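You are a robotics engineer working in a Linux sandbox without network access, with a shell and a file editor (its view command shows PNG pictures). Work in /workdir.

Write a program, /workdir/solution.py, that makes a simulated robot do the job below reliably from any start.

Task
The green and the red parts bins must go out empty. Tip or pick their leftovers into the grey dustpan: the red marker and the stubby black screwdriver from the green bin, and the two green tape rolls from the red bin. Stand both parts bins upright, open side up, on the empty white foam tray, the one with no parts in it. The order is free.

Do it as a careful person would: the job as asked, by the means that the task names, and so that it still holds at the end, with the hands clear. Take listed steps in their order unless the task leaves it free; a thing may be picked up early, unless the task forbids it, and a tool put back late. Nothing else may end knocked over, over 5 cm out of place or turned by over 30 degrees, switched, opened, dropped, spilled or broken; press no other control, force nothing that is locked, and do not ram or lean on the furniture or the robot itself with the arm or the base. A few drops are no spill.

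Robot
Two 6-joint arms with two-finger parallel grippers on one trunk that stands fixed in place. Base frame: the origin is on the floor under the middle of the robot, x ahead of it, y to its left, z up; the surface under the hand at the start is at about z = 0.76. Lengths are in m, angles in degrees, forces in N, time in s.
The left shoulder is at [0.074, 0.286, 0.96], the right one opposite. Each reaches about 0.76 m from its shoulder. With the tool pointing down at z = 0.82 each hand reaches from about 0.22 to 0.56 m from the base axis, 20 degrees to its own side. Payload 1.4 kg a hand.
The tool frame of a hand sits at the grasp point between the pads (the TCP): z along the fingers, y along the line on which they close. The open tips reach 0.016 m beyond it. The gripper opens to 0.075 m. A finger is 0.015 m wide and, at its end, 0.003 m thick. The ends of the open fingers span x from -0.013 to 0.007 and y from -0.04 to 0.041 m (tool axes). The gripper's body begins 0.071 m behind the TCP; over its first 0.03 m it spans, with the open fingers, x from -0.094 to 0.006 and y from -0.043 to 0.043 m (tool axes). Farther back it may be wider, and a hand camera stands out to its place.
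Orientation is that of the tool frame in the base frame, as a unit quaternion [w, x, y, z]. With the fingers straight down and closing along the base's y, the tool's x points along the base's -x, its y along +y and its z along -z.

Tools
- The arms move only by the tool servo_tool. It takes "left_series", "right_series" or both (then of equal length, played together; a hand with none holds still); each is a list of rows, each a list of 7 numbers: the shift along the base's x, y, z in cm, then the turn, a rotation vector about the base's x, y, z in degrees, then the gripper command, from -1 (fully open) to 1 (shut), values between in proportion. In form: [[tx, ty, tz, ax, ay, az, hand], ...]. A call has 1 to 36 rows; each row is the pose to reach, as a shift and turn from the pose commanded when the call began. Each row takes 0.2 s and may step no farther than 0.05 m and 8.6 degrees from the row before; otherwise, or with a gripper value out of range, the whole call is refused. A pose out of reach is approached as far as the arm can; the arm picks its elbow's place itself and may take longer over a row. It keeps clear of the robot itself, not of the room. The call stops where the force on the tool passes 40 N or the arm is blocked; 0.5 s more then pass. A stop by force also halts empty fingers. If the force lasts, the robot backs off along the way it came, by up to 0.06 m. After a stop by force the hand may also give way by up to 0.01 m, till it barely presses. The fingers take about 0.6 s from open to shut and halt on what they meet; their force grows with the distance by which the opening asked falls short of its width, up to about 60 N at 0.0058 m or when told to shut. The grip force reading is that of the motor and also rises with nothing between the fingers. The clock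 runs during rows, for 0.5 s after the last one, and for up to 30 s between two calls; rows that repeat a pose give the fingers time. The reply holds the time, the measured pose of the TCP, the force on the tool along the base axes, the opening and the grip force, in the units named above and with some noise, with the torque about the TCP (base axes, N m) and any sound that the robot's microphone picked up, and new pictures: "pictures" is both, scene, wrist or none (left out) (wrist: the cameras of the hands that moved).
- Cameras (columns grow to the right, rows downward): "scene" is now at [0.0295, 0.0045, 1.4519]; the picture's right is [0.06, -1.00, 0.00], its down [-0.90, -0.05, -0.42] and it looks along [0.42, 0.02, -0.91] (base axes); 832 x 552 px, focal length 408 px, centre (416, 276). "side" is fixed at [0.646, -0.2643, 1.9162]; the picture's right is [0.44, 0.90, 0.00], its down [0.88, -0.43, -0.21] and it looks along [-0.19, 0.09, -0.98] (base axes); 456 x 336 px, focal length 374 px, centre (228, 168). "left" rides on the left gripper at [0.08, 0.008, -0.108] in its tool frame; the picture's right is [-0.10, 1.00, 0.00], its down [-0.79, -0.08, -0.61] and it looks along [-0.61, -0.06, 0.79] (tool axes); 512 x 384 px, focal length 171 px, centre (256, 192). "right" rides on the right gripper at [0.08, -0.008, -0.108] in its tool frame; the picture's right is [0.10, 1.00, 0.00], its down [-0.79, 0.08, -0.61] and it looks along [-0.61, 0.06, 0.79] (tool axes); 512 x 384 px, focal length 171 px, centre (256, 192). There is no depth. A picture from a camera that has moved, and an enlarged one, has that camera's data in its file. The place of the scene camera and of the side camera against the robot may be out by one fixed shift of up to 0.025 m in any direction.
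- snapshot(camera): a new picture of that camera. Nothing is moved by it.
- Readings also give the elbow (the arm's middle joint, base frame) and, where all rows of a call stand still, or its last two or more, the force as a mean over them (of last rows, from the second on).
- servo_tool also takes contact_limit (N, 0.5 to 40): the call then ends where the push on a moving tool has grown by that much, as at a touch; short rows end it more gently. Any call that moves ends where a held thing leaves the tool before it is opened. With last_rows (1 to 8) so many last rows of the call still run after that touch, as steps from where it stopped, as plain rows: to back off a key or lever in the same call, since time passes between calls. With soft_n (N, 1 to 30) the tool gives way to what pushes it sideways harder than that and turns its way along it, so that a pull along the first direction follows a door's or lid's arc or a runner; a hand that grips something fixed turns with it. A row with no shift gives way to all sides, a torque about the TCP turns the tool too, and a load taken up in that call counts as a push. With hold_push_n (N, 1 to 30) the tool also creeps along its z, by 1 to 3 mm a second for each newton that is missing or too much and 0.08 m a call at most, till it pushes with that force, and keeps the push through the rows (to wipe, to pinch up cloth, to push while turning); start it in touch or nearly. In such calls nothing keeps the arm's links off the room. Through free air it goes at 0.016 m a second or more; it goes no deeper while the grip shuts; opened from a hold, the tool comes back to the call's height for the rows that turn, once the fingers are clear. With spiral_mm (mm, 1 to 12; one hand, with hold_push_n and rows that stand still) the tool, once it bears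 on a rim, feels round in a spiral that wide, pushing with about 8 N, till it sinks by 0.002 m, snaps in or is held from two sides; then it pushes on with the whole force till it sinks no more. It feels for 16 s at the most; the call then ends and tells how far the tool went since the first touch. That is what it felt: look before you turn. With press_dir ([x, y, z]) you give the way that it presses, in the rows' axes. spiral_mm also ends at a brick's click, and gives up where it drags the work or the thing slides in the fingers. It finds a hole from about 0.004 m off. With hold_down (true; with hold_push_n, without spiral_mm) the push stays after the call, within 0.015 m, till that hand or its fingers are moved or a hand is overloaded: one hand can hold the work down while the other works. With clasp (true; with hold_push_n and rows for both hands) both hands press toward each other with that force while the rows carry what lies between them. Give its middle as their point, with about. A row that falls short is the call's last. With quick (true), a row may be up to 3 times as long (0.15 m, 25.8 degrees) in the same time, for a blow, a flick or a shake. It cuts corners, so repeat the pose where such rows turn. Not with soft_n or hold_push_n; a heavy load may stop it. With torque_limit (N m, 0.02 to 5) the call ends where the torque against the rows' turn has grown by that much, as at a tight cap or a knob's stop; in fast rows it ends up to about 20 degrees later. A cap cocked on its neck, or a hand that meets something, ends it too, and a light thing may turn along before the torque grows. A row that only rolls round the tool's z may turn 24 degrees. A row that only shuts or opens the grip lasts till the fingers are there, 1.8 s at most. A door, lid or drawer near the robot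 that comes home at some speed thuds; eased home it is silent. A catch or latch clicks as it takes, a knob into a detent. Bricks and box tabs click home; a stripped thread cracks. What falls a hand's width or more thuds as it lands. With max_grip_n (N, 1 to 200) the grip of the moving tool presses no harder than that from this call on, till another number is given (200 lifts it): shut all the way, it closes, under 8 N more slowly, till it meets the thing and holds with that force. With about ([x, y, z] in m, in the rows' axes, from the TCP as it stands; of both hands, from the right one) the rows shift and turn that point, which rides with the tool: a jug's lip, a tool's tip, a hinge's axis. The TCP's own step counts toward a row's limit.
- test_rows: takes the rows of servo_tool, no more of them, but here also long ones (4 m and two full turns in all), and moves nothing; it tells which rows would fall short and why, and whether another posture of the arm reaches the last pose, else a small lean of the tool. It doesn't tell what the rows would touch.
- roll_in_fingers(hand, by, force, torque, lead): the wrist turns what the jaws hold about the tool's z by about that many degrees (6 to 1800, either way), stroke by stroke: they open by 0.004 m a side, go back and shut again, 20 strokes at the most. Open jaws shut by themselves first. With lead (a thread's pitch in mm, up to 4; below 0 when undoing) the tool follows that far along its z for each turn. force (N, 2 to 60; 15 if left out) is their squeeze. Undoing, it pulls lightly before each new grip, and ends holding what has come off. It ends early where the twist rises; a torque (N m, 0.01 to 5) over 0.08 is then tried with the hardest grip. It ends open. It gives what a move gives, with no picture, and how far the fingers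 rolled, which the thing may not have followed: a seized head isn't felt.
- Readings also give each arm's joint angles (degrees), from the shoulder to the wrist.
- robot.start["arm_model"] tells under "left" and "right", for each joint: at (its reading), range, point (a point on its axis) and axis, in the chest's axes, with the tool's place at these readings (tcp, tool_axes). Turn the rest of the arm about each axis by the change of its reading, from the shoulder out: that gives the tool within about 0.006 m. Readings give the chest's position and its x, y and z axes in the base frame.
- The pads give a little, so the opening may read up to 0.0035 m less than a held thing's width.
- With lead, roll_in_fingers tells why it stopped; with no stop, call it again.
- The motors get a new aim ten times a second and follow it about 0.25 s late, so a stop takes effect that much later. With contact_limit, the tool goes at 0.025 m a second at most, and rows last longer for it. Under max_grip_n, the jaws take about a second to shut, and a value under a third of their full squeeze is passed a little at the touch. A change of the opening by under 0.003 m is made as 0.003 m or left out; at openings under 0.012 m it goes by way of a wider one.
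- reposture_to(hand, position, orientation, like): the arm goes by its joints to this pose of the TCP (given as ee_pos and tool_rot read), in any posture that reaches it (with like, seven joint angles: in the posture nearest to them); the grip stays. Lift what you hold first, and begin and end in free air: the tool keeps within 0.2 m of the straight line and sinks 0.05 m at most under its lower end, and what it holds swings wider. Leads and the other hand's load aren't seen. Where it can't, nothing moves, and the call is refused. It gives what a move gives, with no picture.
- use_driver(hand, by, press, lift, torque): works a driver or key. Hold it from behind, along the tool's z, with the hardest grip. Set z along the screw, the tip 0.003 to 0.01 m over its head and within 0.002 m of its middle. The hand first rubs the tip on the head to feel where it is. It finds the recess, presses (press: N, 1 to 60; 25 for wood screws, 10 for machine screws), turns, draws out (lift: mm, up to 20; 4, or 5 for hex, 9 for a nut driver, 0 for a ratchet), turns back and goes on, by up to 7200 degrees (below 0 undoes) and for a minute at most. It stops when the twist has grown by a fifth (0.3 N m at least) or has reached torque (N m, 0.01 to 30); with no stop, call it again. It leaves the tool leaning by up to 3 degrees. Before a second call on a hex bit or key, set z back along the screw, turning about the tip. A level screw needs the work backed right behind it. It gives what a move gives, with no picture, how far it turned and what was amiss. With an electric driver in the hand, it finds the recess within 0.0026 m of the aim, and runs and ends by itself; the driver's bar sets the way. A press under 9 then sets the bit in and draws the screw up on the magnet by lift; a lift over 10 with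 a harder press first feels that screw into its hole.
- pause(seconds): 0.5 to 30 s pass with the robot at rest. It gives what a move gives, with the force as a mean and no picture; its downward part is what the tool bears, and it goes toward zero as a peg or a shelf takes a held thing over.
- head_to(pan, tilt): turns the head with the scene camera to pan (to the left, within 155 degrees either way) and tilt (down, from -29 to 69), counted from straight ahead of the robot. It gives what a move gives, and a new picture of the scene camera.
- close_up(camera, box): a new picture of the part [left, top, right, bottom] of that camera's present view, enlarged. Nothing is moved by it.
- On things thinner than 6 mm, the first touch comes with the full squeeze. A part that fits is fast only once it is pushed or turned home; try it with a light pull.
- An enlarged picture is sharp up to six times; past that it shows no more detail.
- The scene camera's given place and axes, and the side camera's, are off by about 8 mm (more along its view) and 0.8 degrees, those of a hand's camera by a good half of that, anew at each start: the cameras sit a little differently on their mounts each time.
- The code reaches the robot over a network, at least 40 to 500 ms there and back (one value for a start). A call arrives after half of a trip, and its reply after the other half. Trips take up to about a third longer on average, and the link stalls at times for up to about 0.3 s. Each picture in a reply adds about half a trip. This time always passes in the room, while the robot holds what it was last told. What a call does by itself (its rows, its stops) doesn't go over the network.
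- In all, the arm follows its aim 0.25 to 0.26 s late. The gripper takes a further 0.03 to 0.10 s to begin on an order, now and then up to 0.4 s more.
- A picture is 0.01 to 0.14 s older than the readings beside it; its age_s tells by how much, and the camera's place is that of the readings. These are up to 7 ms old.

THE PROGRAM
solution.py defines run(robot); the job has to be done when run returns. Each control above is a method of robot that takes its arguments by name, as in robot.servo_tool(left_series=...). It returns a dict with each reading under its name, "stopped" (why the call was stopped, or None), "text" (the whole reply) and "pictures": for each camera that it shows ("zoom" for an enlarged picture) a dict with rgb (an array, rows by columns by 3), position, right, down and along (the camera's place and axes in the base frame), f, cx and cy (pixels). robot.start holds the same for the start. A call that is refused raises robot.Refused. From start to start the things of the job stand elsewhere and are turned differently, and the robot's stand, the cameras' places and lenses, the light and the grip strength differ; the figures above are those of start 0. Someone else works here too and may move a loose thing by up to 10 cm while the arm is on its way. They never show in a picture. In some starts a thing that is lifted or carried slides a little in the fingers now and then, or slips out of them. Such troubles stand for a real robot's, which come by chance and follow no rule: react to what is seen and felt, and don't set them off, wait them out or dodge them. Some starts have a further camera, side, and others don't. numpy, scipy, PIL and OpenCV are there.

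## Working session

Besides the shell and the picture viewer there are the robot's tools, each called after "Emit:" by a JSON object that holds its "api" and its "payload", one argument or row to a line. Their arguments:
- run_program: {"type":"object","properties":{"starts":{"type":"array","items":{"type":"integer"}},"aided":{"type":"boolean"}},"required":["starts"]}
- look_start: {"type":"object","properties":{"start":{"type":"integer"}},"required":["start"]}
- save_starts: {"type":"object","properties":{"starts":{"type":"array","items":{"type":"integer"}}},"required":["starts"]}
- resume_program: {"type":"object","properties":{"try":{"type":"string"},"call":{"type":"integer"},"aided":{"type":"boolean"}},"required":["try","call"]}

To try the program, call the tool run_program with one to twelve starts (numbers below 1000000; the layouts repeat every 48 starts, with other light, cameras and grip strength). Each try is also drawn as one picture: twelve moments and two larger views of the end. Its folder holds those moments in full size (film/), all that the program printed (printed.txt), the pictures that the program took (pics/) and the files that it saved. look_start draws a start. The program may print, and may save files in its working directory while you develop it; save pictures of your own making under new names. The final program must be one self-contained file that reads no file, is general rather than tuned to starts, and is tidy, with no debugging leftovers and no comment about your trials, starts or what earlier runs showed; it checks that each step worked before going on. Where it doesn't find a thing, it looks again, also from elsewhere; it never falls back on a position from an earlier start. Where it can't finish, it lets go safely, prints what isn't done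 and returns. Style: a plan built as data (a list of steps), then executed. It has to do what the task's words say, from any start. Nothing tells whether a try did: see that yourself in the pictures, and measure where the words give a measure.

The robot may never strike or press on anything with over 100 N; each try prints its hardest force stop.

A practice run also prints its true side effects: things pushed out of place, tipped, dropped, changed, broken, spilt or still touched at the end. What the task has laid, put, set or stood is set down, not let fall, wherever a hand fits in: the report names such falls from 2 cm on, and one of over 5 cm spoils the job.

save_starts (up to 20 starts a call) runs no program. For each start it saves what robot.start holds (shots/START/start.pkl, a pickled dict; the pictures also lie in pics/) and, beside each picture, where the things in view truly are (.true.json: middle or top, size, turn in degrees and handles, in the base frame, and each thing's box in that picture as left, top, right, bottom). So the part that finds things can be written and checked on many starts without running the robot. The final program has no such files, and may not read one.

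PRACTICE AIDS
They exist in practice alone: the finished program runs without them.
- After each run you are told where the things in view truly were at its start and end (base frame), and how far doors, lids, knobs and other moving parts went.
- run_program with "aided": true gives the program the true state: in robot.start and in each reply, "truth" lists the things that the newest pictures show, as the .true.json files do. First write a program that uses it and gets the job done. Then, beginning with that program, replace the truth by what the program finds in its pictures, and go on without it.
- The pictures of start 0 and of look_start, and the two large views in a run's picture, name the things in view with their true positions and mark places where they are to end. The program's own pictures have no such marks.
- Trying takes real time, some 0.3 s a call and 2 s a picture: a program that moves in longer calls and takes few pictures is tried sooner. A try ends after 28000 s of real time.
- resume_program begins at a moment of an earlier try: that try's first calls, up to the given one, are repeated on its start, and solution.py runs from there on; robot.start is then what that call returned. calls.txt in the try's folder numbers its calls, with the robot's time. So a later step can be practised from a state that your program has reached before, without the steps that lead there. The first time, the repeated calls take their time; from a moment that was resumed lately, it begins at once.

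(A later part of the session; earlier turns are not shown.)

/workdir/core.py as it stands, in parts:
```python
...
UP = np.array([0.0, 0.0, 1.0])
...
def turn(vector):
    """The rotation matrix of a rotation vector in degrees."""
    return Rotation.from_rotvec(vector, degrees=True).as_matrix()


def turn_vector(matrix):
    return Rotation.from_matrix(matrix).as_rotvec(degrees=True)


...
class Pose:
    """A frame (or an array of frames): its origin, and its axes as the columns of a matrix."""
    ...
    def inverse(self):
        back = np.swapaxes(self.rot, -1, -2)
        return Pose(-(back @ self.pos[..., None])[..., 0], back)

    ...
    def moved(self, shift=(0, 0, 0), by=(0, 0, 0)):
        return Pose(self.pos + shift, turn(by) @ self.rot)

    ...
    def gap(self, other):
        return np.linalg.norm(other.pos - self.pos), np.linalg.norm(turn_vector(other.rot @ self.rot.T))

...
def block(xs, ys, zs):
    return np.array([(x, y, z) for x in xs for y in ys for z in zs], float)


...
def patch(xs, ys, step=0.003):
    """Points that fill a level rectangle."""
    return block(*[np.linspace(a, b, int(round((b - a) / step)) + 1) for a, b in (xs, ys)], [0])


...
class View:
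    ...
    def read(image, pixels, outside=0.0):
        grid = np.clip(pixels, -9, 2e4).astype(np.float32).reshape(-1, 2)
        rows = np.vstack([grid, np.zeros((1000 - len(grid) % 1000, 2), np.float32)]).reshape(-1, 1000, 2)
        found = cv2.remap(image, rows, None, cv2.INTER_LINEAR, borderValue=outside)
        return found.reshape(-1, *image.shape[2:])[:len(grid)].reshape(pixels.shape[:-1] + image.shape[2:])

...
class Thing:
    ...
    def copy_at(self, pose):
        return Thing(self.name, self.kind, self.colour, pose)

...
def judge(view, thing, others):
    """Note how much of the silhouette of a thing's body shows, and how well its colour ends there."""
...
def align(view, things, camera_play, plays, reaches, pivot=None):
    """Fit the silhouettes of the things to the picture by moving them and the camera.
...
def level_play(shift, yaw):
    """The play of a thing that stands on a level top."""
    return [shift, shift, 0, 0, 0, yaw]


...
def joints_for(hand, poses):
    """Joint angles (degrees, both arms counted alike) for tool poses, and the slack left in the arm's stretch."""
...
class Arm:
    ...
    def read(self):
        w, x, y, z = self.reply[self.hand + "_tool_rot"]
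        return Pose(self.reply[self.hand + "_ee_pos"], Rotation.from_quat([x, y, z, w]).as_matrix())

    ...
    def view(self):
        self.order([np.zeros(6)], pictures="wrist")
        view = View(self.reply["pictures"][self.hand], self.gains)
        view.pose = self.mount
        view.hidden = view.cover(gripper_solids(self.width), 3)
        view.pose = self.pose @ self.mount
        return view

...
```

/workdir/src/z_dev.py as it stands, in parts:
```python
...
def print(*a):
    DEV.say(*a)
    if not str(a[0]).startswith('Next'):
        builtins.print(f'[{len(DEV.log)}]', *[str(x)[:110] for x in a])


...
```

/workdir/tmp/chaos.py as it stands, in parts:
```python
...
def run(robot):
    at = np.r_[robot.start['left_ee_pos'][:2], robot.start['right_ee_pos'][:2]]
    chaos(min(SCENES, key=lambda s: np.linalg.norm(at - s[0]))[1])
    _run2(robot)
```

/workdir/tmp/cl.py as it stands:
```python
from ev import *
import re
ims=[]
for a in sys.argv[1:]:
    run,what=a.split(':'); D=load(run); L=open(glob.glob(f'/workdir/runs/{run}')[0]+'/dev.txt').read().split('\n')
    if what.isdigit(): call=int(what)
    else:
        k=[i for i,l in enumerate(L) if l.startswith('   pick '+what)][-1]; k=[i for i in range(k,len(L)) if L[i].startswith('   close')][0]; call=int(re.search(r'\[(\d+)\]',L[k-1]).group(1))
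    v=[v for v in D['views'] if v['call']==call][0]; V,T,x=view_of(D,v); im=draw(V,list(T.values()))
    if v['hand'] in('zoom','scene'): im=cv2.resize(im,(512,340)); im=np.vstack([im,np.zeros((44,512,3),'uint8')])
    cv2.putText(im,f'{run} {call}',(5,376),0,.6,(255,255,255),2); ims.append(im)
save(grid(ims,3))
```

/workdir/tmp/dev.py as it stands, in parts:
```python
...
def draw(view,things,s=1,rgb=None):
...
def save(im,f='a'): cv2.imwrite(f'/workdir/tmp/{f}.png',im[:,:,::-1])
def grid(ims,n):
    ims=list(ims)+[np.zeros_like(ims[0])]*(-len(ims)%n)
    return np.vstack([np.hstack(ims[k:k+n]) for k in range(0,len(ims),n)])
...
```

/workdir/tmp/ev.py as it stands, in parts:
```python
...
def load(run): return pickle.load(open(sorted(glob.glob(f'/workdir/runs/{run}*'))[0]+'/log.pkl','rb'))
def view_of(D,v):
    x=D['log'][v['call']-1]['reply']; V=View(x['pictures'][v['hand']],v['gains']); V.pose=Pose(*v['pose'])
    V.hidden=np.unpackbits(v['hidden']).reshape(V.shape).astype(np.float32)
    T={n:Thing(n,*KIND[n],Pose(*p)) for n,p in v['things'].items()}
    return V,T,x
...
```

```bash
cd /workdir; grep -v 'settle\|lower' runs/027_start33/dev.txt | cut -c1-200 | sed -n '1,90p'; python3 tmp/cl.py $(grep -o '^  \[[0-9]*\] look' runs/027_start33/dev.txt | tr -d '[]a-z ' | uniq | awk '$1>50' | head -6 | sed 's/^/027_start33:/')
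```

```text
   search tray 0.82
   search red bin 0.97
   search green bin 0.93
   search dustpan 0.95
   camera 0 [np.float64(0.98), np.float64(0.97), np.float64(0.95), np.float64(0.93)] [-0.0006  0.0011  0.004 ]
   camera 90 [np.float64(0.61), np.float64(0.97), np.float64(0.85), np.float64(0.92)] [-0.0014 -0.0028 -0.009 ]
   camera 0 [np.float64(0.98), np.float64(0.96), np.float64(0.95), np.float64(0.95)] [-0.0001  0.0004  0.0042]
   camera 90 [np.float64(0.66), np.float64(0.97), np.float64(0.84), np.float64(0.92)] [-0.0008 -0.0046 -0.0108]
  [3] survey tra 0.98/86 red 0.96/74 gre 0.95/77 dus 0.95/99 | tra 0.507,-0.418,0 red 0.488,0.074,6 gre 0.454,-0.115,-179 dus 0.421,0.311,0 edge 0.312
  [4]   red/ta 0.048,0.000,0 s0.98 | red/ta -0.050,0.001,0 s0.88 | gre/ma -0.021,0.001,179 s0.97 | gre/sc 0.067,0.006,84 s0.78 |
Next: a tape roll into the dustpan
  [6] look red 0.99/112 gre 1.00/43 dus 0.93/33 d [-10.4  -3.8   7.8] [-2.3 -3.   1.1]
  [6]   red/ta 0.052,0.000,0 s0.98 | old:red/ta -0.050,0.001,0 s0.88 |
   pick tape 1.4 0.075 0
  [8] look red 0.98/119 gre 1.00/37 dus 0.95/33 d [-1.   0.8 -0.3] [-0.2 -0.2  0. ]
  [8]   red/ta 0.052,-0.000,0 s0.98 | old:red/ta -0.050,0.001,0 s0.88 |
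   pick tape 1.5 0.075 0
  [12] look red 0.99/75 d [-2.6 -2.2  2.4] [ 0.4 -0.9  0.1]
   close [] 0.26
   width 0.0612
   drop tape 1.4 [0.08  0.075 0.003] 89.99999999999999
  [20] look dus 0.98/86 d [ 8.   3.3 -7.1] [ 2.9  1.  -0.1]
  [22] look dus 0.84/104 d [ 0.  -0.7  0.8] [-0.1  0.2  0. ]
  [31] survey tra 0.98/86 red 0.96/74 gre 0.95/79 dus 0.95/99 | tra 0.507,-0.417,0 red 0.488,0.074,6 gre 0.454,-0.115,-179 dus 0.422,0.311,0 edge 0.312
  [32]   dus/ta 0.076,0.077,0 s0.94 | red/ta -0.051,0.001,0 s0.87 | gre/ma -0.021,0.001,179 s0.97 | gre/sc 0.067,0.007,84 s0.80 |
Next: the other tape roll into the dustpan
  [35] look tra 0.00/13 red 0.85/110 gre 0.83/87 dus 0.93/88 d [-4.4  3.9 -0.6] [-2.7 -0.7  0. ]
  [35]   red/ta -0.051,-0.000,0 s0.96 |
   pick tape 1.5 0.075 0
  [41] look red 0.92/235 gre 1.00/56 dus 0.95/45 d [-0.8 -2.1  1.8] [ 0.2 -0.3 -0. ]
   close [] 0.0
   width 0.0612
   drop tape 2.2 [0.015 0.04  0.003] 0.0
  [50] look red 0.95/72 gre 0.00/6 dus 0.92/153 d [ 1.   2.6 -1.1] [ 1.9 -0.2  0.2]
  [52] look red 0.99/42 dus 0.92/178 d [-0.1  0.2  1.6] [0.3 0.2 0.1]
  [58] survey tra 0.98/86 red 0.96/75 gre 0.95/77 dus 0.94/99 | tra 0.507,-0.417,0 red 0.488,0.074,6 gre 0.454,-0.115,-179 dus 0.422,0.311,0 edge 0.312
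  [59]   dus/ta 0.076,0.078,0 s0.93 | dus/ta 0.014,0.041,0 s0.89 | gre/ma -0.021,0.001,179 s0.97 | gre/sc 0.067,0.007,84 s0.80 |
Next: the red bin onto the tray
   carry red bin 2.8 right [-0.04  -0.073  0.103] 0.018 [-0.028 -0.09   0.02 ] 0 tilt 35
  [62] look tra 0.00/3 red 0.97/148 gre 0.87/80 dus 0.00/29 d [-15.9  17.3  12.4] [ 0.4 -5.1  3. ]
  [64] look red 0.84/100 gre 0.86/90 dus 0.00/2 d [ 0.8 -2.  -0.5] [ 0.4 -0.3  0.5]
   recheck red bin 1.0 0.006 1
   width 0.0028
  [71] hold 0.81/98 d [-3.1  0.3  0.9] [ 0.9 -0.3  0.1] w 0.0028
  [72] watch tra 0.58/61 red 0.98/110 gre 0.95/44 dus 1.00/50 d [ 3.4  3.3 -9.9] [-1.1 -0.9 -1.1]
  [75] hold 0.68/99 d [-2.8  0.4  0.9] [ 0.9 -0.   0.3] w 0.0028
  [76] watch tra 0.98/145 red 0.81/176 gre 0.81/120 d [ -0.  -30.1   8.1] [-6.7  2.6 -0.6]
  [80] hold 0.60/108 d [-4.5  0.3  1.8] [0.6 0.2 0.5] w 0.0028
  [81] watch tra 0.97/147 red 0.83/199 gre 0.81/112 d [ 1.1 -2.6 -4.3] [-1.8  0.2  0.1]
  [84] hold 0.63/105 d [-4.5  0.3  1.2] [0.9 0.  0.2] w 0.0028
  [85] watch tra 0.97/149 red 0.79/206 gre 0.85/110 d [-0.1  0.1 -1.5] [ 0.3 -0.3 -0.4]
  [93] survey tra 0.99/57 red 0.84/82 gre 0.98/81 dus 1.00/98 | tra 0.507,-0.418,0 red 0.476,-0.500,-1 gre 0.454,-0.115,-180 dus 0.421,0.312,0 edge 0.312
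  [94]   dus/ta 0.077,0.077,0 s0.93 | dus/ta 0.015,0.039,0 s0.89 | gre/ma -0.021,0.000,180 s0.97 | gre/sc 0.067,0.006,84 s0.81 |
Next: the marker into the dustpan
   carry green bin 0.1 right [0.    0.073 0.095] 0.03 [0.11 0.03 0.  ] -165 tilt 18
  [96] look tra 0.03/59 red -0.35/43 gre 0.08/90 dus 0.00/13 d [ -0.8 -25.8 -13. ] [-3.2  0.2  1.8]
   recheck tray 0.0 0.009 0
   recheck red bin 0.0 0.0 0
   recheck green bin 0.96 0.004 0
   recheck dustpan 0.99 0.002 0
  [97] look tra 0.03/59 red -0.35/43 gre 0.08/90 dus 0.00/13 d [ -0.8 -25.8 -13. ] [-3.2  0.2  1.8]
Trouble: the things are not where they were
  [99] survey tra 0.99/57 red 0.83/82 gre 0.98/82 dus 1.00/97 | tra 0.507,-0.418,0 red 0.476,-0.500,-1 gre 0.454,-0.115,-180 dus 0.421,0.312,0 edge 0.312
  [100]   dus/ta 0.077,0.077,0 s0.93 | dus/ta 0.015,0.039,0 s0.89 | gre/ma -0.021,0.000,180 s0.97 | gre/sc 0.067,0.006,84 s0.82 |
Next: the marker into the dustpan
   carry green bin 0.1 right [0.    0.073 0.095] 0.03 [0.11 0.03 0.  ] -165 tilt 18
  [102] look tra 0.05/58 red -0.35/46 gre 0.07/91 dus 0.14/44 d [ -5.7 -27.   -3.8] [-3.7  1.3  1.3]
   recheck tray 0.0 0.009 1
   recheck red bin 0.0 0.0 0
   recheck green bin 0.96 0.004 0
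   recheck dustpan 0.99 0.002 0
  [103] look tra 0.05/58 red -0.35/46 gre 0.07/91 dus 0.14/44 d [ -5.7 -27.   -3.8] [-3.7  1.3  1.3]
Trouble: the things are not where they were
  [105] survey tra 0.99/57 red 0.84/82 gre 0.98/81 dus 1.00/97 | tra 0.507,-0.418,0 red 0.476,-0.500,-1 gre 0.455,-0.115,-180 dus 0.421,0.312,0 edge 0.312
  [106]   dus/ta 0.077,0.077,0 s0.93 | dus/ta 0.015,0.039,0 s0.89 | gre/ma -0.020,0.001,180 s0.97 | gre/sc 0.067,0.006,84 s0.80 |
Next: the marker into the dustpan
   carry green bin 0.1 right [0.    0.073 0.095] 0.03 [0.11 0.03 0.  ] -165 tilt 18
  [108] look tra 0.06/58 red -0.36/45 gre 0.08/91 dus 0.16/43 d [ -6.3 -26.   -5. ] [-3.7  1.2  1.5]
   recheck tray 0.0 0.009 1
   recheck red bin 0.0 0.0 0
   recheck green bin 0.96 0.003 0
   recheck dustpan 0.99 0.002 0
  [109] look tra 0.06/58 red -0.36/45 gre 0.08/91 dus 0.16/43 d [ -6.3 -26.   -5. ] [-3.7  1.2  1.5]
Trouble: the things are not where they were
  [111] survey tra 0.99/57 red 0.84/81 gre 0.98/82 dus 1.00/98 | tra 0.507,-0.418,0 red 0.476,-0.500,-1 gre 0.454,-0.115,-180 dus 0.421,0.312,0 edge 0.312
  [112]   dus/ta 0.077,0.077,0 s0.93 | dus/ta 0.015,0.039,0 s0.89 | gre/ma -0.021,0.000,180 s0.97 | gre/sc 0.067,0.006,84 s0.80 |
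Next: the marker into the dustpan
   carry green bin 0.1 right [0.    0.073 0.095] 0.03 [0.11 0.03 0.  ] -165 tilt 18
  [114] look tra 0.04/58 red -0.34/46 gre 0.10/91 dus 0.16/47 d [ -6.2 -24.5  -5.6] [-3.9  1.1  1.8]
   recheck tray 0.0 0.009 1Traceback (most recent call last):
  File "/workdir/tmp/cl.py", line 9, in <module>
    v=[v for v in D['views'] if v['call']==call][0]; V,T,x=view_of(D,v); im=draw(V,list(T.values()))
      ~~~~~~~~~~~~~~~~~~~~~~~~~~~~~~~~~~~~~~~~~~^^^
IndexError: list index out of range
```

View /workdir/tmp/a.png

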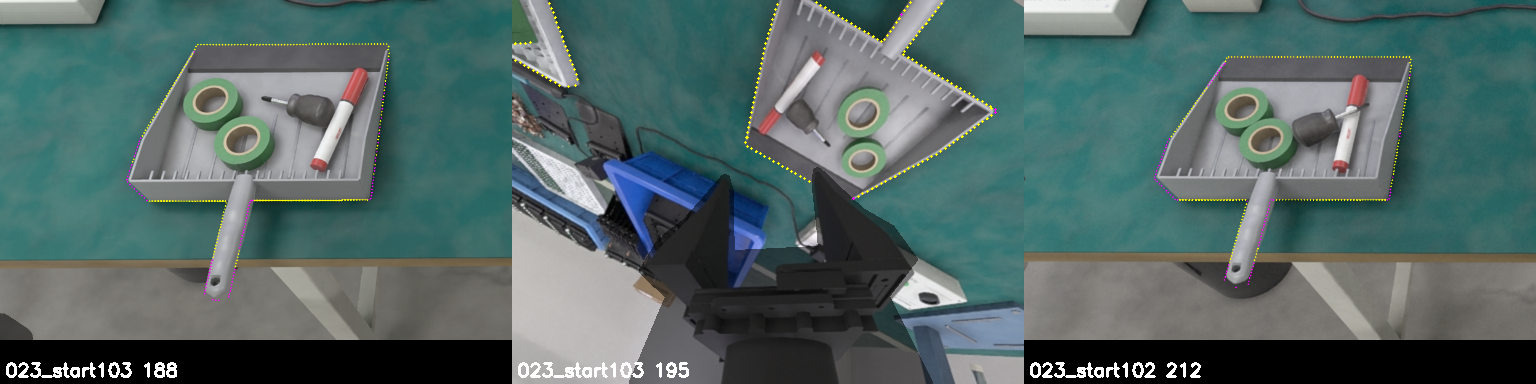

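```bash
cd /workdir/tmp; cat > v1.py <<'EOF'
from ev import *
D=load('027_start33'); ims=[]
for v in D['views']:
    if v['tag'] in('look','watch') and v['call'] in (62,64,72,76,81,85,96):
        x=D['log'][v['call']-1]['reply']; w,a,b,c=x['right_tool_rot']; read=Pose(x['right_ee_pos'],Rotation.from_quat([a,b,c,w]).as_matrix())
        pr=Pose(*v['prior']); print(v['call'],v['tag'],'read',read.pos.round(3),'prior err',((pr.pos-read.pos)*1000).round(),turn_vector(pr.rot@read.rot.T).round(1), joints_for('right',read)[0].round())
        if v['call']==96:
            V,T,x=view_of(D,v); M=Pose(*v['mount'])
            for pose,name in ((pr@M,'kept estimate'),(read@M,'plain reading')):
                V.pose=pose; im=draw(V,list(T.values())); cv2.putText(im,name,(5,376),0,.6,(255,255,255),2); ims.append(im)
save(grid(ims,2))
EOF
python3 v1.py
```

```text
62 look read [ 0.457 -0.005  0.93 ] prior err [0. 0. 0.] [0. 0. 0.] [ 40.  32.  78.  40. -19.  30.]
64 look read [ 0.472 -0.02   0.902] prior err [-16.  17.  12.] [ 0.4 -5.1  3. ] [ 37.  37.  76.  42. -17.  30.]Traceback (most recent call last):
  File "/workdir/tmp/v1.py", line 5, in <module>
    x=D['log'][v['call']-1]['reply']; w,a,b,c=x['right_tool_rot']; read=Pose(x['right_ee_pos'],Rotation.from_quat([a,b,c,w]).as_matrix())
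                                              ~^^^^^^^^^^^^^^^^^^
KeyError: 'right_tool_rot'
```

View /workdir/tmp/a.png

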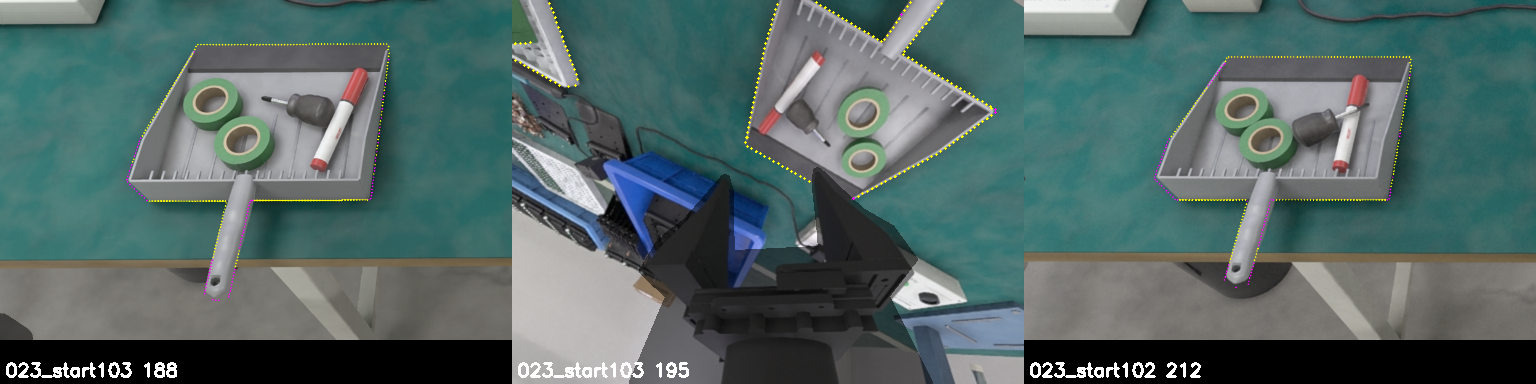

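```bash
cd /workdir/tmp; cat >> ev.py <<'EOF'
EOF
cat > rd.py <<'EOF'
from ev import *
def read_at(D,call,hand):
    for l in D['log'][call-1::-1]:
        x=l['reply']
        if hand+'_tool_rot' in x:
            w,a,b,c=x[hand+'_tool_rot']; return Pose(x[hand+'_ee_pos'],Rotation.from_quat([a,b,c,w]).as_matrix())
EOF
cat > v1.py <<'EOF'
from rd import *
D=load('027_start33'); ims=[]
for v in D['views']:
    if v['tag'] in('look','watch') and v['call'] in (62,64,72,76,81,85,96):
        read=read_at(D,v['call'],'right')
        pr=Pose(*v['prior']); print(v['call'],v['tag'],'read',read.pos.round(3),'prior err',((pr.pos-read.pos)*1000).round(),turn_vector(pr.rot@read.rot.T).round(1), joints_for('right',read)[0].round())
        if v['call']==96:
            V,T,x=view_of(D,v); M=Pose(*v['mount'])
            for pose,name in ((pr@M,'kept estimate'),(read@M,'plain reading')):
                V.pose=pose; im=draw(V,list(T.values())); cv2.putText(im,name,(5,376),0,.6,(255,255,255),2); ims.append(im)
save(grid(ims,2))
EOF
python3 v1.py
```

```text
62 look read [ 0.457 -0.005  0.93 ] prior err [0. 0. 0.] [0. 0. 0.] [ 40.  32.  78.  40. -19.  30.]
64 look read [ 0.472 -0.02   0.902] prior err [-16.  17.  12.] [ 0.4 -5.1  3. ] [ 37.  37.  76.  42. -17.  30.]
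72 watch read [ 0.468 -0.018  1.019] prior err [-15.  15.  12.] [ 0.8 -5.4  3.5] [ 38.  44.  36.  76. -17.  32.]
76 watch read [ 0.45  -0.563  0.933] prior err [-12.  19.   2.] [-0.4 -6.3  2.5] [-37.  31.  76.  49.  18. -31.]
81 watch read [ 0.449 -0.568  0.925] prior err [-12. -12.  10.] [-7.  -3.6  2.2] [-40.  34.  74.  50.  25. -31.]
85 watch read [ 0.448 -0.567  0.932] prior err [-11. -14.   6.] [-8.8 -3.4  2.4] [-41.  35.  72.  53.  26. -31.]
96 look read [ 0.47  -0.176  0.926] prior err [-11. -14.   4.] [-8.5 -3.7  2. ] [13. 29. 80. 54.  4. 17.]
```

View /workdir/tmp/a.png

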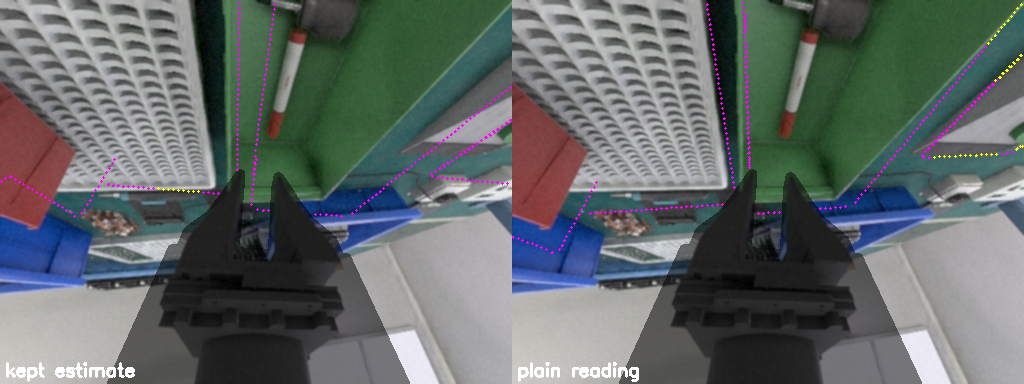

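```bash
cd /workdir/tmp; cat > he.py <<'EOF'
from rd import *
out=[]
for run in sorted(glob.glob('/workdir/runs/02[0-57]_*')):
    D=pickle.load(open(run+'/log.pkl','rb')); L=open(run+'/dev.txt').read().split('\n')
    seq=[]; vs=[v for v in D['views'] if v['tag'] in('look','watch')]
    for v in vs:
        # the arm that moved last
        hand=v['hand'] if v['tag']=='look' else [('left' if 'left_series' in l['kw'] else 'right') for l in D['log'][:v['call']] if l['name']=='servo_tool'][-1]
        line=[l for l in L if l.startswith(f"  [{v['call']}] {v['tag']}")][-1]
        import re
        m=[(float(a),int(b)) for a,b in re.findall(r'(-?\d\.\d\d)/(\d+)',line)]
        d=np.array([float(x) for x in re.findall(r'-?\d+\.\d*(?:e[-+]\d+)?',line.split(' d ')[1])])
        ok=min([a for a,b in m if b>40] or [1])>.62 if v['tag']=='look' else True
        read=read_at(D,v['call'],hand); pr=Pose(*v['prior']); true=pr.moved(d[:3]/1000,d[3:])
        seq.append(dict(hand=hand,tag=v['tag'],call=v['call'],ok=ok,read=(read.pos,read.rot),true=(true.pos,true.rot),d=d))
    out.append((run.split('/')[-1],seq))
pickle.dump(out,open('he.pkl','wb'))
EOF
time python3 he.py
cat > he2.py <<'EOF'
from ev import *
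R=pickle.load(open('he.pkl','rb'))
def err(e): r,t=Pose(*e['read']),Pose(*e['true']); return t.pos-r.pos,turn_vector(t.rot@r.rot.T)
def ang(e): return joints_for(e['hand'],Pose(*e['read']))[0]
def swung(e,o): s,t=err(o); return s,turn(UP*(ang(e)[0]-ang(o)[0]))@t
def swung2(e,o): s,t=err(o); Q=turn(UP*(ang(e)[0]-ang(o)[0])); return Q@s,Q@t
def near(e,H): return min(H,key=lambda o:np.linalg.norm(ang(o)-ang(e))+.01*(e['call']-o['call']))
def nearp(e,H): return min(H,key=lambda o:np.linalg.norm(o['read'][0]-e['read'][0])+.0001*(e['call']-o['call']))
P={'zero':lambda e,H:(np.zeros(3),np.zeros(3)),'last':lambda e,H:err(H[-1]),'swung':lambda e,H:swung(e,H[-1]),'swung2':lambda e,H:swung2(e,H[-1]),
   'near':lambda e,H:err(near(e,H)),'nearp':lambda e,H:err(nearp(e,H)),'near+sw':lambda e,H:swung(e,near(e,H)),'nearp+sw':lambda e,H:swung(e,nearp(e,H)),'nearp+sw2':lambda e,H:swung2(e,nearp(e,H))}
if __name__=='__main__':
  for hand,tag in (('left','look'),('right','look'),('right','watch')):
    E={k:[] for k in P}; F=[]
    for run,seq in R:
        H=[]
        for e in seq:
            if e['hand']!=hand or not e['ok']: continue
            s,t=err(e)
            if not H and tag==e['tag']: F.append((np.linalg.norm(s)*1000,np.linalg.norm(t)))
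            if H and e['tag']==tag and np.linalg.norm(e['read'][0]-H[-1]['read'][0])>.15:
                for k,f in P.items(): a,b=f(e,H); E[k].append((np.linalg.norm(a-s)*1000,np.linalg.norm(b-t)))
            H.append(e)
    print(hand,tag,len(E['zero']),'first',np.percentile(F,[50,90,100],axis=0).T.round(1).tolist() if F else '')
    for k in P: print('  ',k.ljust(10),np.percentile(E[k],[50,90,99,100],axis=0).T.round(1).tolist())
EOF
python3 he2.py
```

```text
left look 494 first [[11.3, 17.9, 27.3], [2.9, 4.9, 7.2]]
   zero       [[11.1, 18.6, 24.9, 39.8], [2.9, 4.8, 7.3, 7.9]]
   last       [[6.7, 12.2, 20.3, 44.8], [1.7, 3.3, 4.9, 5.3]]
   swung      [[6.7, 12.2, 20.3, 44.8], [1.2, 2.3, 3.8, 5.1]]
   swung2     [[8.6, 15.6, 22.3, 37.0], [1.2, 2.3, 3.8, 5.1]]
   near       [[4.7, 10.1, 16.6, 40.6], [1.1, 2.5, 4.1, 6.0]]
   nearp      [[4.7, 9.6, 14.7, 39.0], [1.0, 2.4, 3.8, 6.1]]
   near+sw    [[4.7, 10.1, 16.6, 40.6], [0.9, 1.8, 3.0, 5.6]]
   nearp+sw   [[4.7, 9.6, 14.7, 39.0], [0.9, 2.0, 3.2, 5.7]]
   nearp+sw2  [[4.8, 9.6, 17.4, 39.3], [0.9, 2.0, 3.2, 5.7]]
right look 110 first [[12.4, 22.3, 27.6], [3.2, 5.9, 8.1]]
   zero       [[11.2, 20.5, 25.4, 36.1], [3.0, 5.7, 7.6, 8.3]]
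   last       [[11.3, 22.0, 26.6, 28.6], [2.2, 3.3, 4.8, 4.9]]
   swung      [[11.3, 22.0, 26.6, 28.6], [1.6, 3.1, 4.8, 4.9]]
   swung2     [[12.5, 26.2, 36.1, 45.6], [1.6, 3.1, 4.8, 4.9]]
   near       [[6.5, 12.8, 16.7, 28.2], [1.3, 2.3, 3.0, 3.3]]
   nearp      [[5.4, 8.6, 11.8, 15.0], [1.1, 1.7, 2.7, 3.0]]
   near+sw    [[6.5, 12.8, 16.7, 28.2], [1.2, 2.3, 3.1, 3.3]]
   nearp+sw   [[5.4, 8.6, 11.8, 15.0], [1.0, 1.9, 2.7, 2.7]]
   nearp+sw2  [[5.6, 9.1, 14.3, 16.2], [1.0, 1.9, 2.7, 2.7]]
right watch 144 first 
   zero       [[12.8, 27.1, 41.3, 46.1], [3.1, 6.2, 8.4, 11.7]]
   last       [[9.2, 25.1, 31.1, 38.7], [2.4, 5.5, 6.8, 7.2]]
   swung      [[9.2, 25.1, 31.1, 38.7], [1.9, 4.4, 6.4, 8.6]]
   swung2     [[14.3, 31.8, 47.3, 52.4], [1.9, 4.4, 6.4, 8.6]]
   near       [[11.0, 27.0, 40.8, 42.2], [2.2, 4.4, 7.6, 8.6]]
   nearp      [[10.9, 27.4, 40.6, 42.2], [2.2, 4.3, 7.2, 8.6]]
   near+sw    [[11.0, 27.0, 40.8, 42.2], [2.0, 4.2, 6.4, 8.8]]
   nearp+sw   [[10.9, 27.4, 40.6, 42.2], [1.9, 4.2, 6.3, 8.8]]
   nearp+sw2  [[15.4, 33.9, 44.0, 48.0], [1.9, 4.2, 6.3, 8.8]]
real	0m3.124s
user	0m1.232s
sys	0m1.944s
```

```bash
cd /workdir/tmp; cat > ms.py <<'EOF'
from rd import *
import time
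from multiprocessing import Pool
R=dict(pickle.load(open('he.pkl','rb')))
def fit(view,things,doubt,pivot,turns):
    given,fits=view.pose,[]
    for by in turns:
        view.pose,trials=given@Pose(rot=turn(by)),[t.copy_at(t.pose) for t in things]
        align(view,trials,doubt,[level_play(.002,.5)]*len(things),[30,24,18,12,8,5],pivot)
        align(view,trials,doubt/3,[level_play(.003,1)]*len(things),[8,5,3,3,3],pivot)
        fits.append((sum(t.match*t.seen for t in trials),view.pose,trials))
    return fits
RING=lambda r,n:[(r*np.cos(a),r*np.sin(a),0) for a in np.arange(n)*2*np.pi/n]
def one(run):
    rng=np.random.default_rng(abs(hash(run))%1000); D=pickle.load(open('/workdir/runs/'+run+'/log.pkl','rb')); out=[]
    seq=R[run]; far=[e for p,e in zip([None]+seq,seq) if e['tag']=='look' and e['ok'] and (p is None or p['hand']!=e['hand'] or np.linalg.norm(p['read'][0]-e['read'][0])>.1)]
    for e in [far[i] for i in rng.choice(len(far),2,replace=False)]:
        v=[v for v in D['views'] if v['call']==e['call'] and v['tag']=='look'][-1]; V,T,x=view_of(D,v); M=Pose(*v['mount']); true=Pose(*e['true'])
        for size in (1,1.6):
            u=lambda: (lambda a:a/np.linalg.norm(a))(rng.normal(size=3))
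            tool=true.moved(u()*.027*size,u()*6*size); V.pose=tool@M
            t0=time.time(); F=fit(V,list(T.values()),np.repeat([.017,3.1],3),tool.pos,[(0,0,0)]+RING(12,6)); row=[]
            for sc,pose,tr in (F[0],max(F,key=first)):
                m=[t.match for t in tr if t.seen>40] or [1]; d,a=(pose@M.inverse()).gap(true); row+= [min(m),np.mean(m),d*1000,a]
            out.append([size]+row+[time.time()-t0])
    return out
if __name__=='__main__':
    with Pool(2) as p: A=np.array(sum(p.map(one,list(R)),[]))
    np.save('ms.npy',A)
    for size in (1,1.6):
        B=A[A[:,0]==size]; good1=(B[:,3]<7)&(B[:,4]<2); good2=(B[:,7]<7)&(B[:,8]<2); acc1=B[:,1]>.62; acc2=B[:,6]>.4
        print(size,len(B),'single good',good1.mean().round(2),'accepted',acc1.mean().round(2),'false acc',(acc1&~good1).sum(),'| loose false acc',((B[:,2]>.4)&~good1).sum(),'| multi good',good2.mean().round(2),'acc',acc2.mean().round(2),'false',(acc2&~good2).sum(),'t',B[:,9].mean().round(1))
        print(np.round(B[(acc1&~good1)|~good2][:,1:9],2))
EOF
time python3 ms.py
```

```text
1 134 single good 0.81 accepted 0.87 false acc 8 | loose false acc 11 | multi good 0.87 acc 0.96 false 13 t 0.5
[[ 1.    1.   27.    6.    0.84  0.84 45.5   5.8 ]
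 [ 1.    1.   26.66  2.9   1.    1.   41.8   8.88]
 [ 0.92  0.95  1.82  0.29  0.93  0.95  9.21  1.92]
 [ 1.    1.   27.    6.    0.86  0.86 47.34 14.57]
 [-1.   -1.   27.    6.    0.98  0.98 20.2   3.25]
 [-0.42 -0.42 28.09  6.45 -0.54 -0.54 46.03 16.63]
 [ 0.04  0.04 26.23  2.57  0.96  0.96 21.76  4.82]
 [-0.05 -0.05 24.8   4.89  0.98  0.98  9.94 10.62]
 [ 0.28  0.28 13.26  0.49  0.48  0.48 33.77  5.02]
 [ 0.67  0.67 25.01  4.48  1.    1.    1.11  1.49]
 [ 1.    1.   27.    6.    0.98  0.98 27.36  1.16]
 [ 0.17  0.17 20.09  2.94 -0.3   0.07 25.06 10.18]
 [ 0.86  0.89  3.78  0.47  0.82  0.86  7.92  1.32]
 [ 1.    1.   27.    6.    1.    1.   35.58  2.97]
 [ 1.    1.   26.32  4.83  0.13  0.13 38.36  6.02]
 [ 0.59  0.59 22.93  1.08  0.95  0.95 15.21  7.21]
 [ 0.05  0.05 25.37  3.21  0.05  0.05 25.37  3.21]
 [ 0.97  0.97 26.98  4.41  0.97  0.97 26.98  4.41]
 [ 0.08  0.08 22.94  1.56  0.08  0.08 22.94  1.56]]
1.6 134 single good 0.6 accepted 0.68 false acc 10 | loose false acc 17 | multi good 0.81 acc 0.93 false 15 t 0.5
[[-0.67 -0.67 43.2   9.6   1.    1.   19.97 11.03]
 [ 1.    1.   43.2   9.6   1.    1.   41.1  11.12]
 [ 0.    0.   43.2   9.6   0.39  0.39 56.07 20.23]
 [-1.   -1.   43.2   9.6  -0.26 -0.26 55.55  6.4 ]
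 [ 0.98  0.98 44.95  4.81  0.98  0.98 44.95  4.81]
 [ 0.7   0.77 13.72  4.21  0.94  0.94  3.34  0.41]
 [ 0.29  0.29 55.41  5.04  0.29  0.29 55.41  5.04]
 [-0.57 -0.37 35.44  8.77 -0.21  0.11 59.68 14.37]
 [ 1.    1.   43.2   9.6   0.98  0.98 38.94  2.24]
 [ 1.    1.   43.2   9.6   1.    1.   47.43 16.55]
 [ 1.    1.   41.31  3.61  0.98  0.98 17.64  2.19]
 [ 0.52  0.52 42.83  5.19  0.99  0.99 40.15  1.26]
 [ 0.85  0.85 16.25  4.6   0.87  0.87 10.05  2.76]
 [ 1.    1.   43.62  8.35  1.    1.   43.62  8.35]
 [-0.09 -0.09 34.92  9.91  0.09  0.09  6.13  4.21]
 [-0.41 -0.33 41.76 13.95 -0.11  0.09 40.49 11.04]
 [ 0.98  0.98 40.81  1.83  1.    1.   67.68  8.56]
 [ 0.    0.   43.2   9.6   1.    1.   57.25  0.87]
 [ 0.12  0.12 40.75  4.76  0.95  0.95 37.34  2.8 ]
 [ 0.99  0.99  2.55  0.18  0.97  0.98  9.18  0.74]
 [ 0.33  0.33 22.91  1.8   0.22  0.38  9.54  4.07]
 [-0.07 -0.03 50.51  8.95  0.64  0.64  9.23 19.44]
 [-0.93 -0.93 43.2   9.6  -0.07 -0.07 30.75  9.77]
 [ 1.    1.   43.2   9.6   1.    1.   43.2   9.6 ]
 [-0.29 -0.29 48.84  8.55 -0.2   0.05  3.09 14.89]
 [-0.85 -0.42 53.34 10.38 -0.43 -0.43 27.14  9.38]]
real	1m13.660s
user	2m17.340s
sys	0m0.985s
```

```bash
cd /workdir/tmp; sed -i 's/out.append(\[size\]+row+\[time.time()-t0\])/out.append([size]+row+[time.time()-t0,int(run[:3]),int(run.split("start")[1]),e["call"],sum(t.seen for t in fit0)])/; s/        for size in (1,1.6):\n            u/XX/' ms.py; python3 - <<'EOF'
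s=open('/workdir/tmp/ms.py').read()
s=s.replace("true=Pose(*e['true'])\n","true=Pose(*e['true']); V.pose=true@M; fit0=list(T.values()); [judge(V,t,fit0) for t in fit0]\n").replace("abs(hash(run))%1000","int(run.split('start')[1])").replace("[:,1:9],2))","[:,[1,3,4,5,7,8,10,11,12,13]],1))\n        print('seen',np.percentile(B[:,13],[0,10,25,50,90]))")
s=s.replace("import time","import time\nnp.set_printoptions(suppress=True,linewidth=200)")
open('/workdir/tmp/ms.py','w').write(s)
EOF
python3 ms.py
```

```text
1 134 single good 0.84 accepted 0.93 false acc 13 | loose false acc 15 | multi good 0.87 acc 0.99 false 15 t 0.5
[[  1.   29.1   4.2   1.   29.1   4.2  20.   54.   33.   54. ]
 [  0.4  13.7   1.3   0.4  13.7   1.3  20.   57.  118.  231. ]
 [  1.   25.7   4.4   1.   38.2   4.7  21.   60.   32.   60. ]
 [  0.9   7.    2.    0.9   3.2   0.9  21.   60.   16.  122. ]
 [  0.1  17.1   6.3   0.1  17.1   6.3  21.   67.  136.   57. ]
 [ -1.   25.5   6.1   0.9  17.    2.7  22.   70.   63.   56. ]
 [  0.2  23.5   5.6   1.   28.2   2.3  23.  100.  145.   57. ]
 [  0.9  18.3   2.5   0.9  23.5   3.4  23.  101.   39.   56. ]
 [  1.   25.4   4.8   1.   18.6   3.7  23.  103.   40.   59. ]
 [  1.   26.7   4.5   1.   26.7   4.5  24.  103.   38.   58. ]
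 [  1.   27.    6.    1.    5.7   0.6  24.  111.   35.   74. ]
 [  1.   27.    6.    0.9  17.    3.8  24.  113.   10.   75. ]
 [  1.   22.2   1.8   1.   22.2   1.8  24.  114.  145.   49. ]
 [  0.2  23.7   4.8   0.2  23.7   4.8  24.  115.  103.   63. ]
 [  0.9  24.7   0.6   0.9  24.7   0.6  24.  119.   68.   56. ]
 [  1.   27.    6.    1.   25.7   2.5  24.  121.   26.   58. ]
 [  0.4  30.2   3.8   0.9  19.7   4.6  25.  147.   12.   68. ]
 [  0.6  55.4   7.8   1.    6.    1.4  25.  152.   41.   85. ]
 [  1.   20.6   4.2   1.   20.6   4.2  25.  152.  172.   58. ]
 [  1.    5.3   1.5   1.    4.3   2.2  25.  157.   57.   83. ]]
seen [ 49.   69.8 152.  225.  294.7]
1.6 134 single good 0.66 accepted 0.73 false acc 10 | loose false acc 15 | multi good 0.83 acc 0.93 false 13 t 0.5
[[ -0.4  33.7   8.   -0.3  46.3   5.8  20.   48.   13.  308. ]
 [ -0.9  43.2   9.6  -0.1  34.5  18.4  20.   54.   33.   54. ]
 [  0.5  28.7   6.4   0.5  31.7   7.6  20.   57.  118.  231. ]
 [ -1.   43.2   9.6   1.    9.8   2.2  21.   60.   32.   60. ]
 [ -0.6  40.5   4.2  -0.1  75.    8.9  21.   67.  136.   57. ]
 [  0.1  43.9   8.6   1.   31.6  11.3  22.   70.   63.   56. ]
 [  0.9   9.2   2.7   1.    4.6   1.1  22.   97.   21.   84. ]
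 [ -0.4  62.9   1.3   0.1  23.4   4.   23.  100.  145.   57. ]
 [  1.   43.2   9.6   1.   43.2   9.6  23.  101.   39.   56. ]
 [  1.   42.    8.5   1.   60.7  14.4  23.  103.   40.   59. ]
 [ -0.5  64.9  10.1   0.5  14.8   2.3  23.  106.  197.  267. ]
 [  1.   41.4   8.6   1.   50.6  11.5  24.  103.   38.   58. ]
 [  1.   43.2   9.6   1.   14.5   2.   24.  111.   35.   74. ]
 [ -0.1  39.5   8.7  -0.1  39.5   8.7  24.  112.    9.  318. ]
 [  0.9  20.1   5.1   0.9  17.7   1.8  24.  113.   10.   75. ]
 [ -1.   43.2   9.6  -0.3  58.8   5.8  24.  114.  145.   49. ]
 [ -0.5  35.4   7.   -0.2  27.2   6.   24.  115.  103.   63. ]
 [  1.   16.9   1.8   1.   16.9   1.8  24.  116.   47.   86. ]
 [  1.   39.6   1.2   1.   39.6   1.2  24.  119.   68.   56. ]
 [ -0.6  48.6   5.7  -0.9  76.7  13.9  24.  120.   38.  223. ]
 [  1.   43.2   9.6   1.   43.5   6.4  24.  121.   26.   58. ]
 [  0.8  32.5   7.4   1.    6.4   1.   25.  147.   12.   68. ]
 [  0.2  41.6   9.7   1.   23.4   3.6  25.  152.  172.   58. ]
 [ -0.   22.8   3.1   0.   14.6   6.9  25.  160.   12.  289. ]
 [  0.1   9.4   3.2  -0.2  83.3   3.4  25.  162.    9.  318. ]]
seen [ 49.   69.8 152.  225.  294.7]
```

```bash
cd /workdir/tmp; cat > ms.py <<'EOF'
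from rd import *
import time
np.set_printoptions(suppress=True,linewidth=200)
from multiprocessing import Pool
R=dict(pickle.load(open('he.pkl','rb')))
def fit(view,things,doubt,pivot,starts):
    given,fits=view.pose,[]
    for st in starts:
        view.pose,trials=given@st,[t.copy_at(t.pose) for t in things]
        align(view,trials,doubt,[level_play(.002,.5)]*len(things),[30,24,18,12,8,5],pivot)
        align(view,trials,doubt/3,[level_play(.003,1)]*len(things),[8,5,3,3,3],pivot)
        fits.append((sum(t.match*t.seen for t in trials),view.pose,trials))
    return fits
ring=lambda r,n:[np.array([r*np.cos(a),r*np.sin(a),0]) for a in np.arange(n)*2*np.pi/n]
SETS={'single':[], 'rot':[Pose(rot=turn(b)) for b in ring(12,6)],'shift':[Pose(b) for b in ring(.035,6)],
      'corner':[Pose(b) for b in block([-.025,.025],[-.025,.025],[-.02,.02])],'grid':[Pose(b) for b in patch((-.03,.03),(-.03,.03),.03)]}
def one(run):
    rng=np.random.default_rng(int(run.split('start')[1])); D=pickle.load(open('/workdir/runs/'+run+'/log.pkl','rb')); out=[]
    seq=R[run]; far=[e for p,e in zip([None]+seq,seq) if e['tag']=='look' and e['ok'] and e['true'][0][2]>.88 and (p is None or p['hand']!=e['hand'] or np.linalg.norm(p['read'][0]-e['read'][0])>.1)]
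    for e in [far[i] for i in rng.choice(len(far),2,replace=False)]:
        v=[v for v in D['views'] if v['call']==e['call'] and v['tag']=='look'][-1]; V,T,x=view_of(D,v); M=Pose(*v['mount']); true=Pose(*e['true'])
        for size in (1,1.6):
            u=lambda: (lambda a:a/np.linalg.norm(a))(rng.normal(size=3))
            tool=true.moved(u()*.027*size,u()*6*size); row=[]; F0=None
            for k,S in SETS.items():
                V.pose=tool@M; F=fit(V,list(T.values()),np.repeat([.017,3.1],3),tool.pos,S or [Pose()]); F0=F0 or F
                sc,pose,tr=max(F+F0,key=first); m=[t.match for t in tr if t.seen>40] or [1]; d,a=(pose@M.inverse()).gap(true); row.append([size,min(m),np.mean(m),d*1000,a,int(run[:3]),int(run.split("start")[1]),e["call"]])
            out.append(row)
    return out
if __name__=='__main__':
    with Pool(2) as p: A=np.array(sum(p.map(one,list(R)),[]))
    np.save('ms.npy',A)
    for size in (1,1.6):
      for i,k in enumerate(SETS):
        B=A[A[:,0,0]==size][:,i]; good=(B[:,3]<10)&(B[:,4]<2.5)
        print(size,k,len(B),'good',good.mean().round(2),'strict acc',(B[:,1]>.62).mean().round(2),'false',((B[:,1]>.62)&~good).sum(),'loose acc',(B[:,2]>.4).mean().round(2),'false',((B[:,2]>.4)&~good).sum())
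      print(np.round(B[~good],1))
EOF
time python3 ms.py
```

```text
1 single 134 good 0.98 strict acc 0.98 false 0 loose acc 0.98 false 0
1 rot 134 good 1.0 strict acc 1.0 false 0 loose acc 1.0 false 0
1 shift 134 good 0.99 strict acc 1.0 false 1 loose acc 1.0 false 1
1 corner 134 good 0.99 strict acc 1.0 false 1 loose acc 1.0 false 1
1 grid 134 good 0.99 strict acc 1.0 false 1 loose acc 1.0 false 1
[[ 1.   0.9  0.9 12.6  3.6 21.  60.  16. ]]
1.6 single 134 good 0.79 strict acc 0.8 false 1 loose acc 0.83 false 5
1.6 rot 134 good 0.99 strict acc 0.99 false 0 loose acc 1.0 false 1
1.6 shift 134 good 0.99 strict acc 0.99 false 1 loose acc 1.0 false 2
1.6 corner 134 good 0.99 strict acc 1.0 false 1 loose acc 1.0 false 1
1.6 grid 134 good 0.99 strict acc 1.0 false 1 loose acc 1.0 false 1
[[  1.6   0.8   0.8  20.1   5.6  23.  102.   17. ]]
real	5m25.318s
user	10m1.915s
sys	0m2.166s
```

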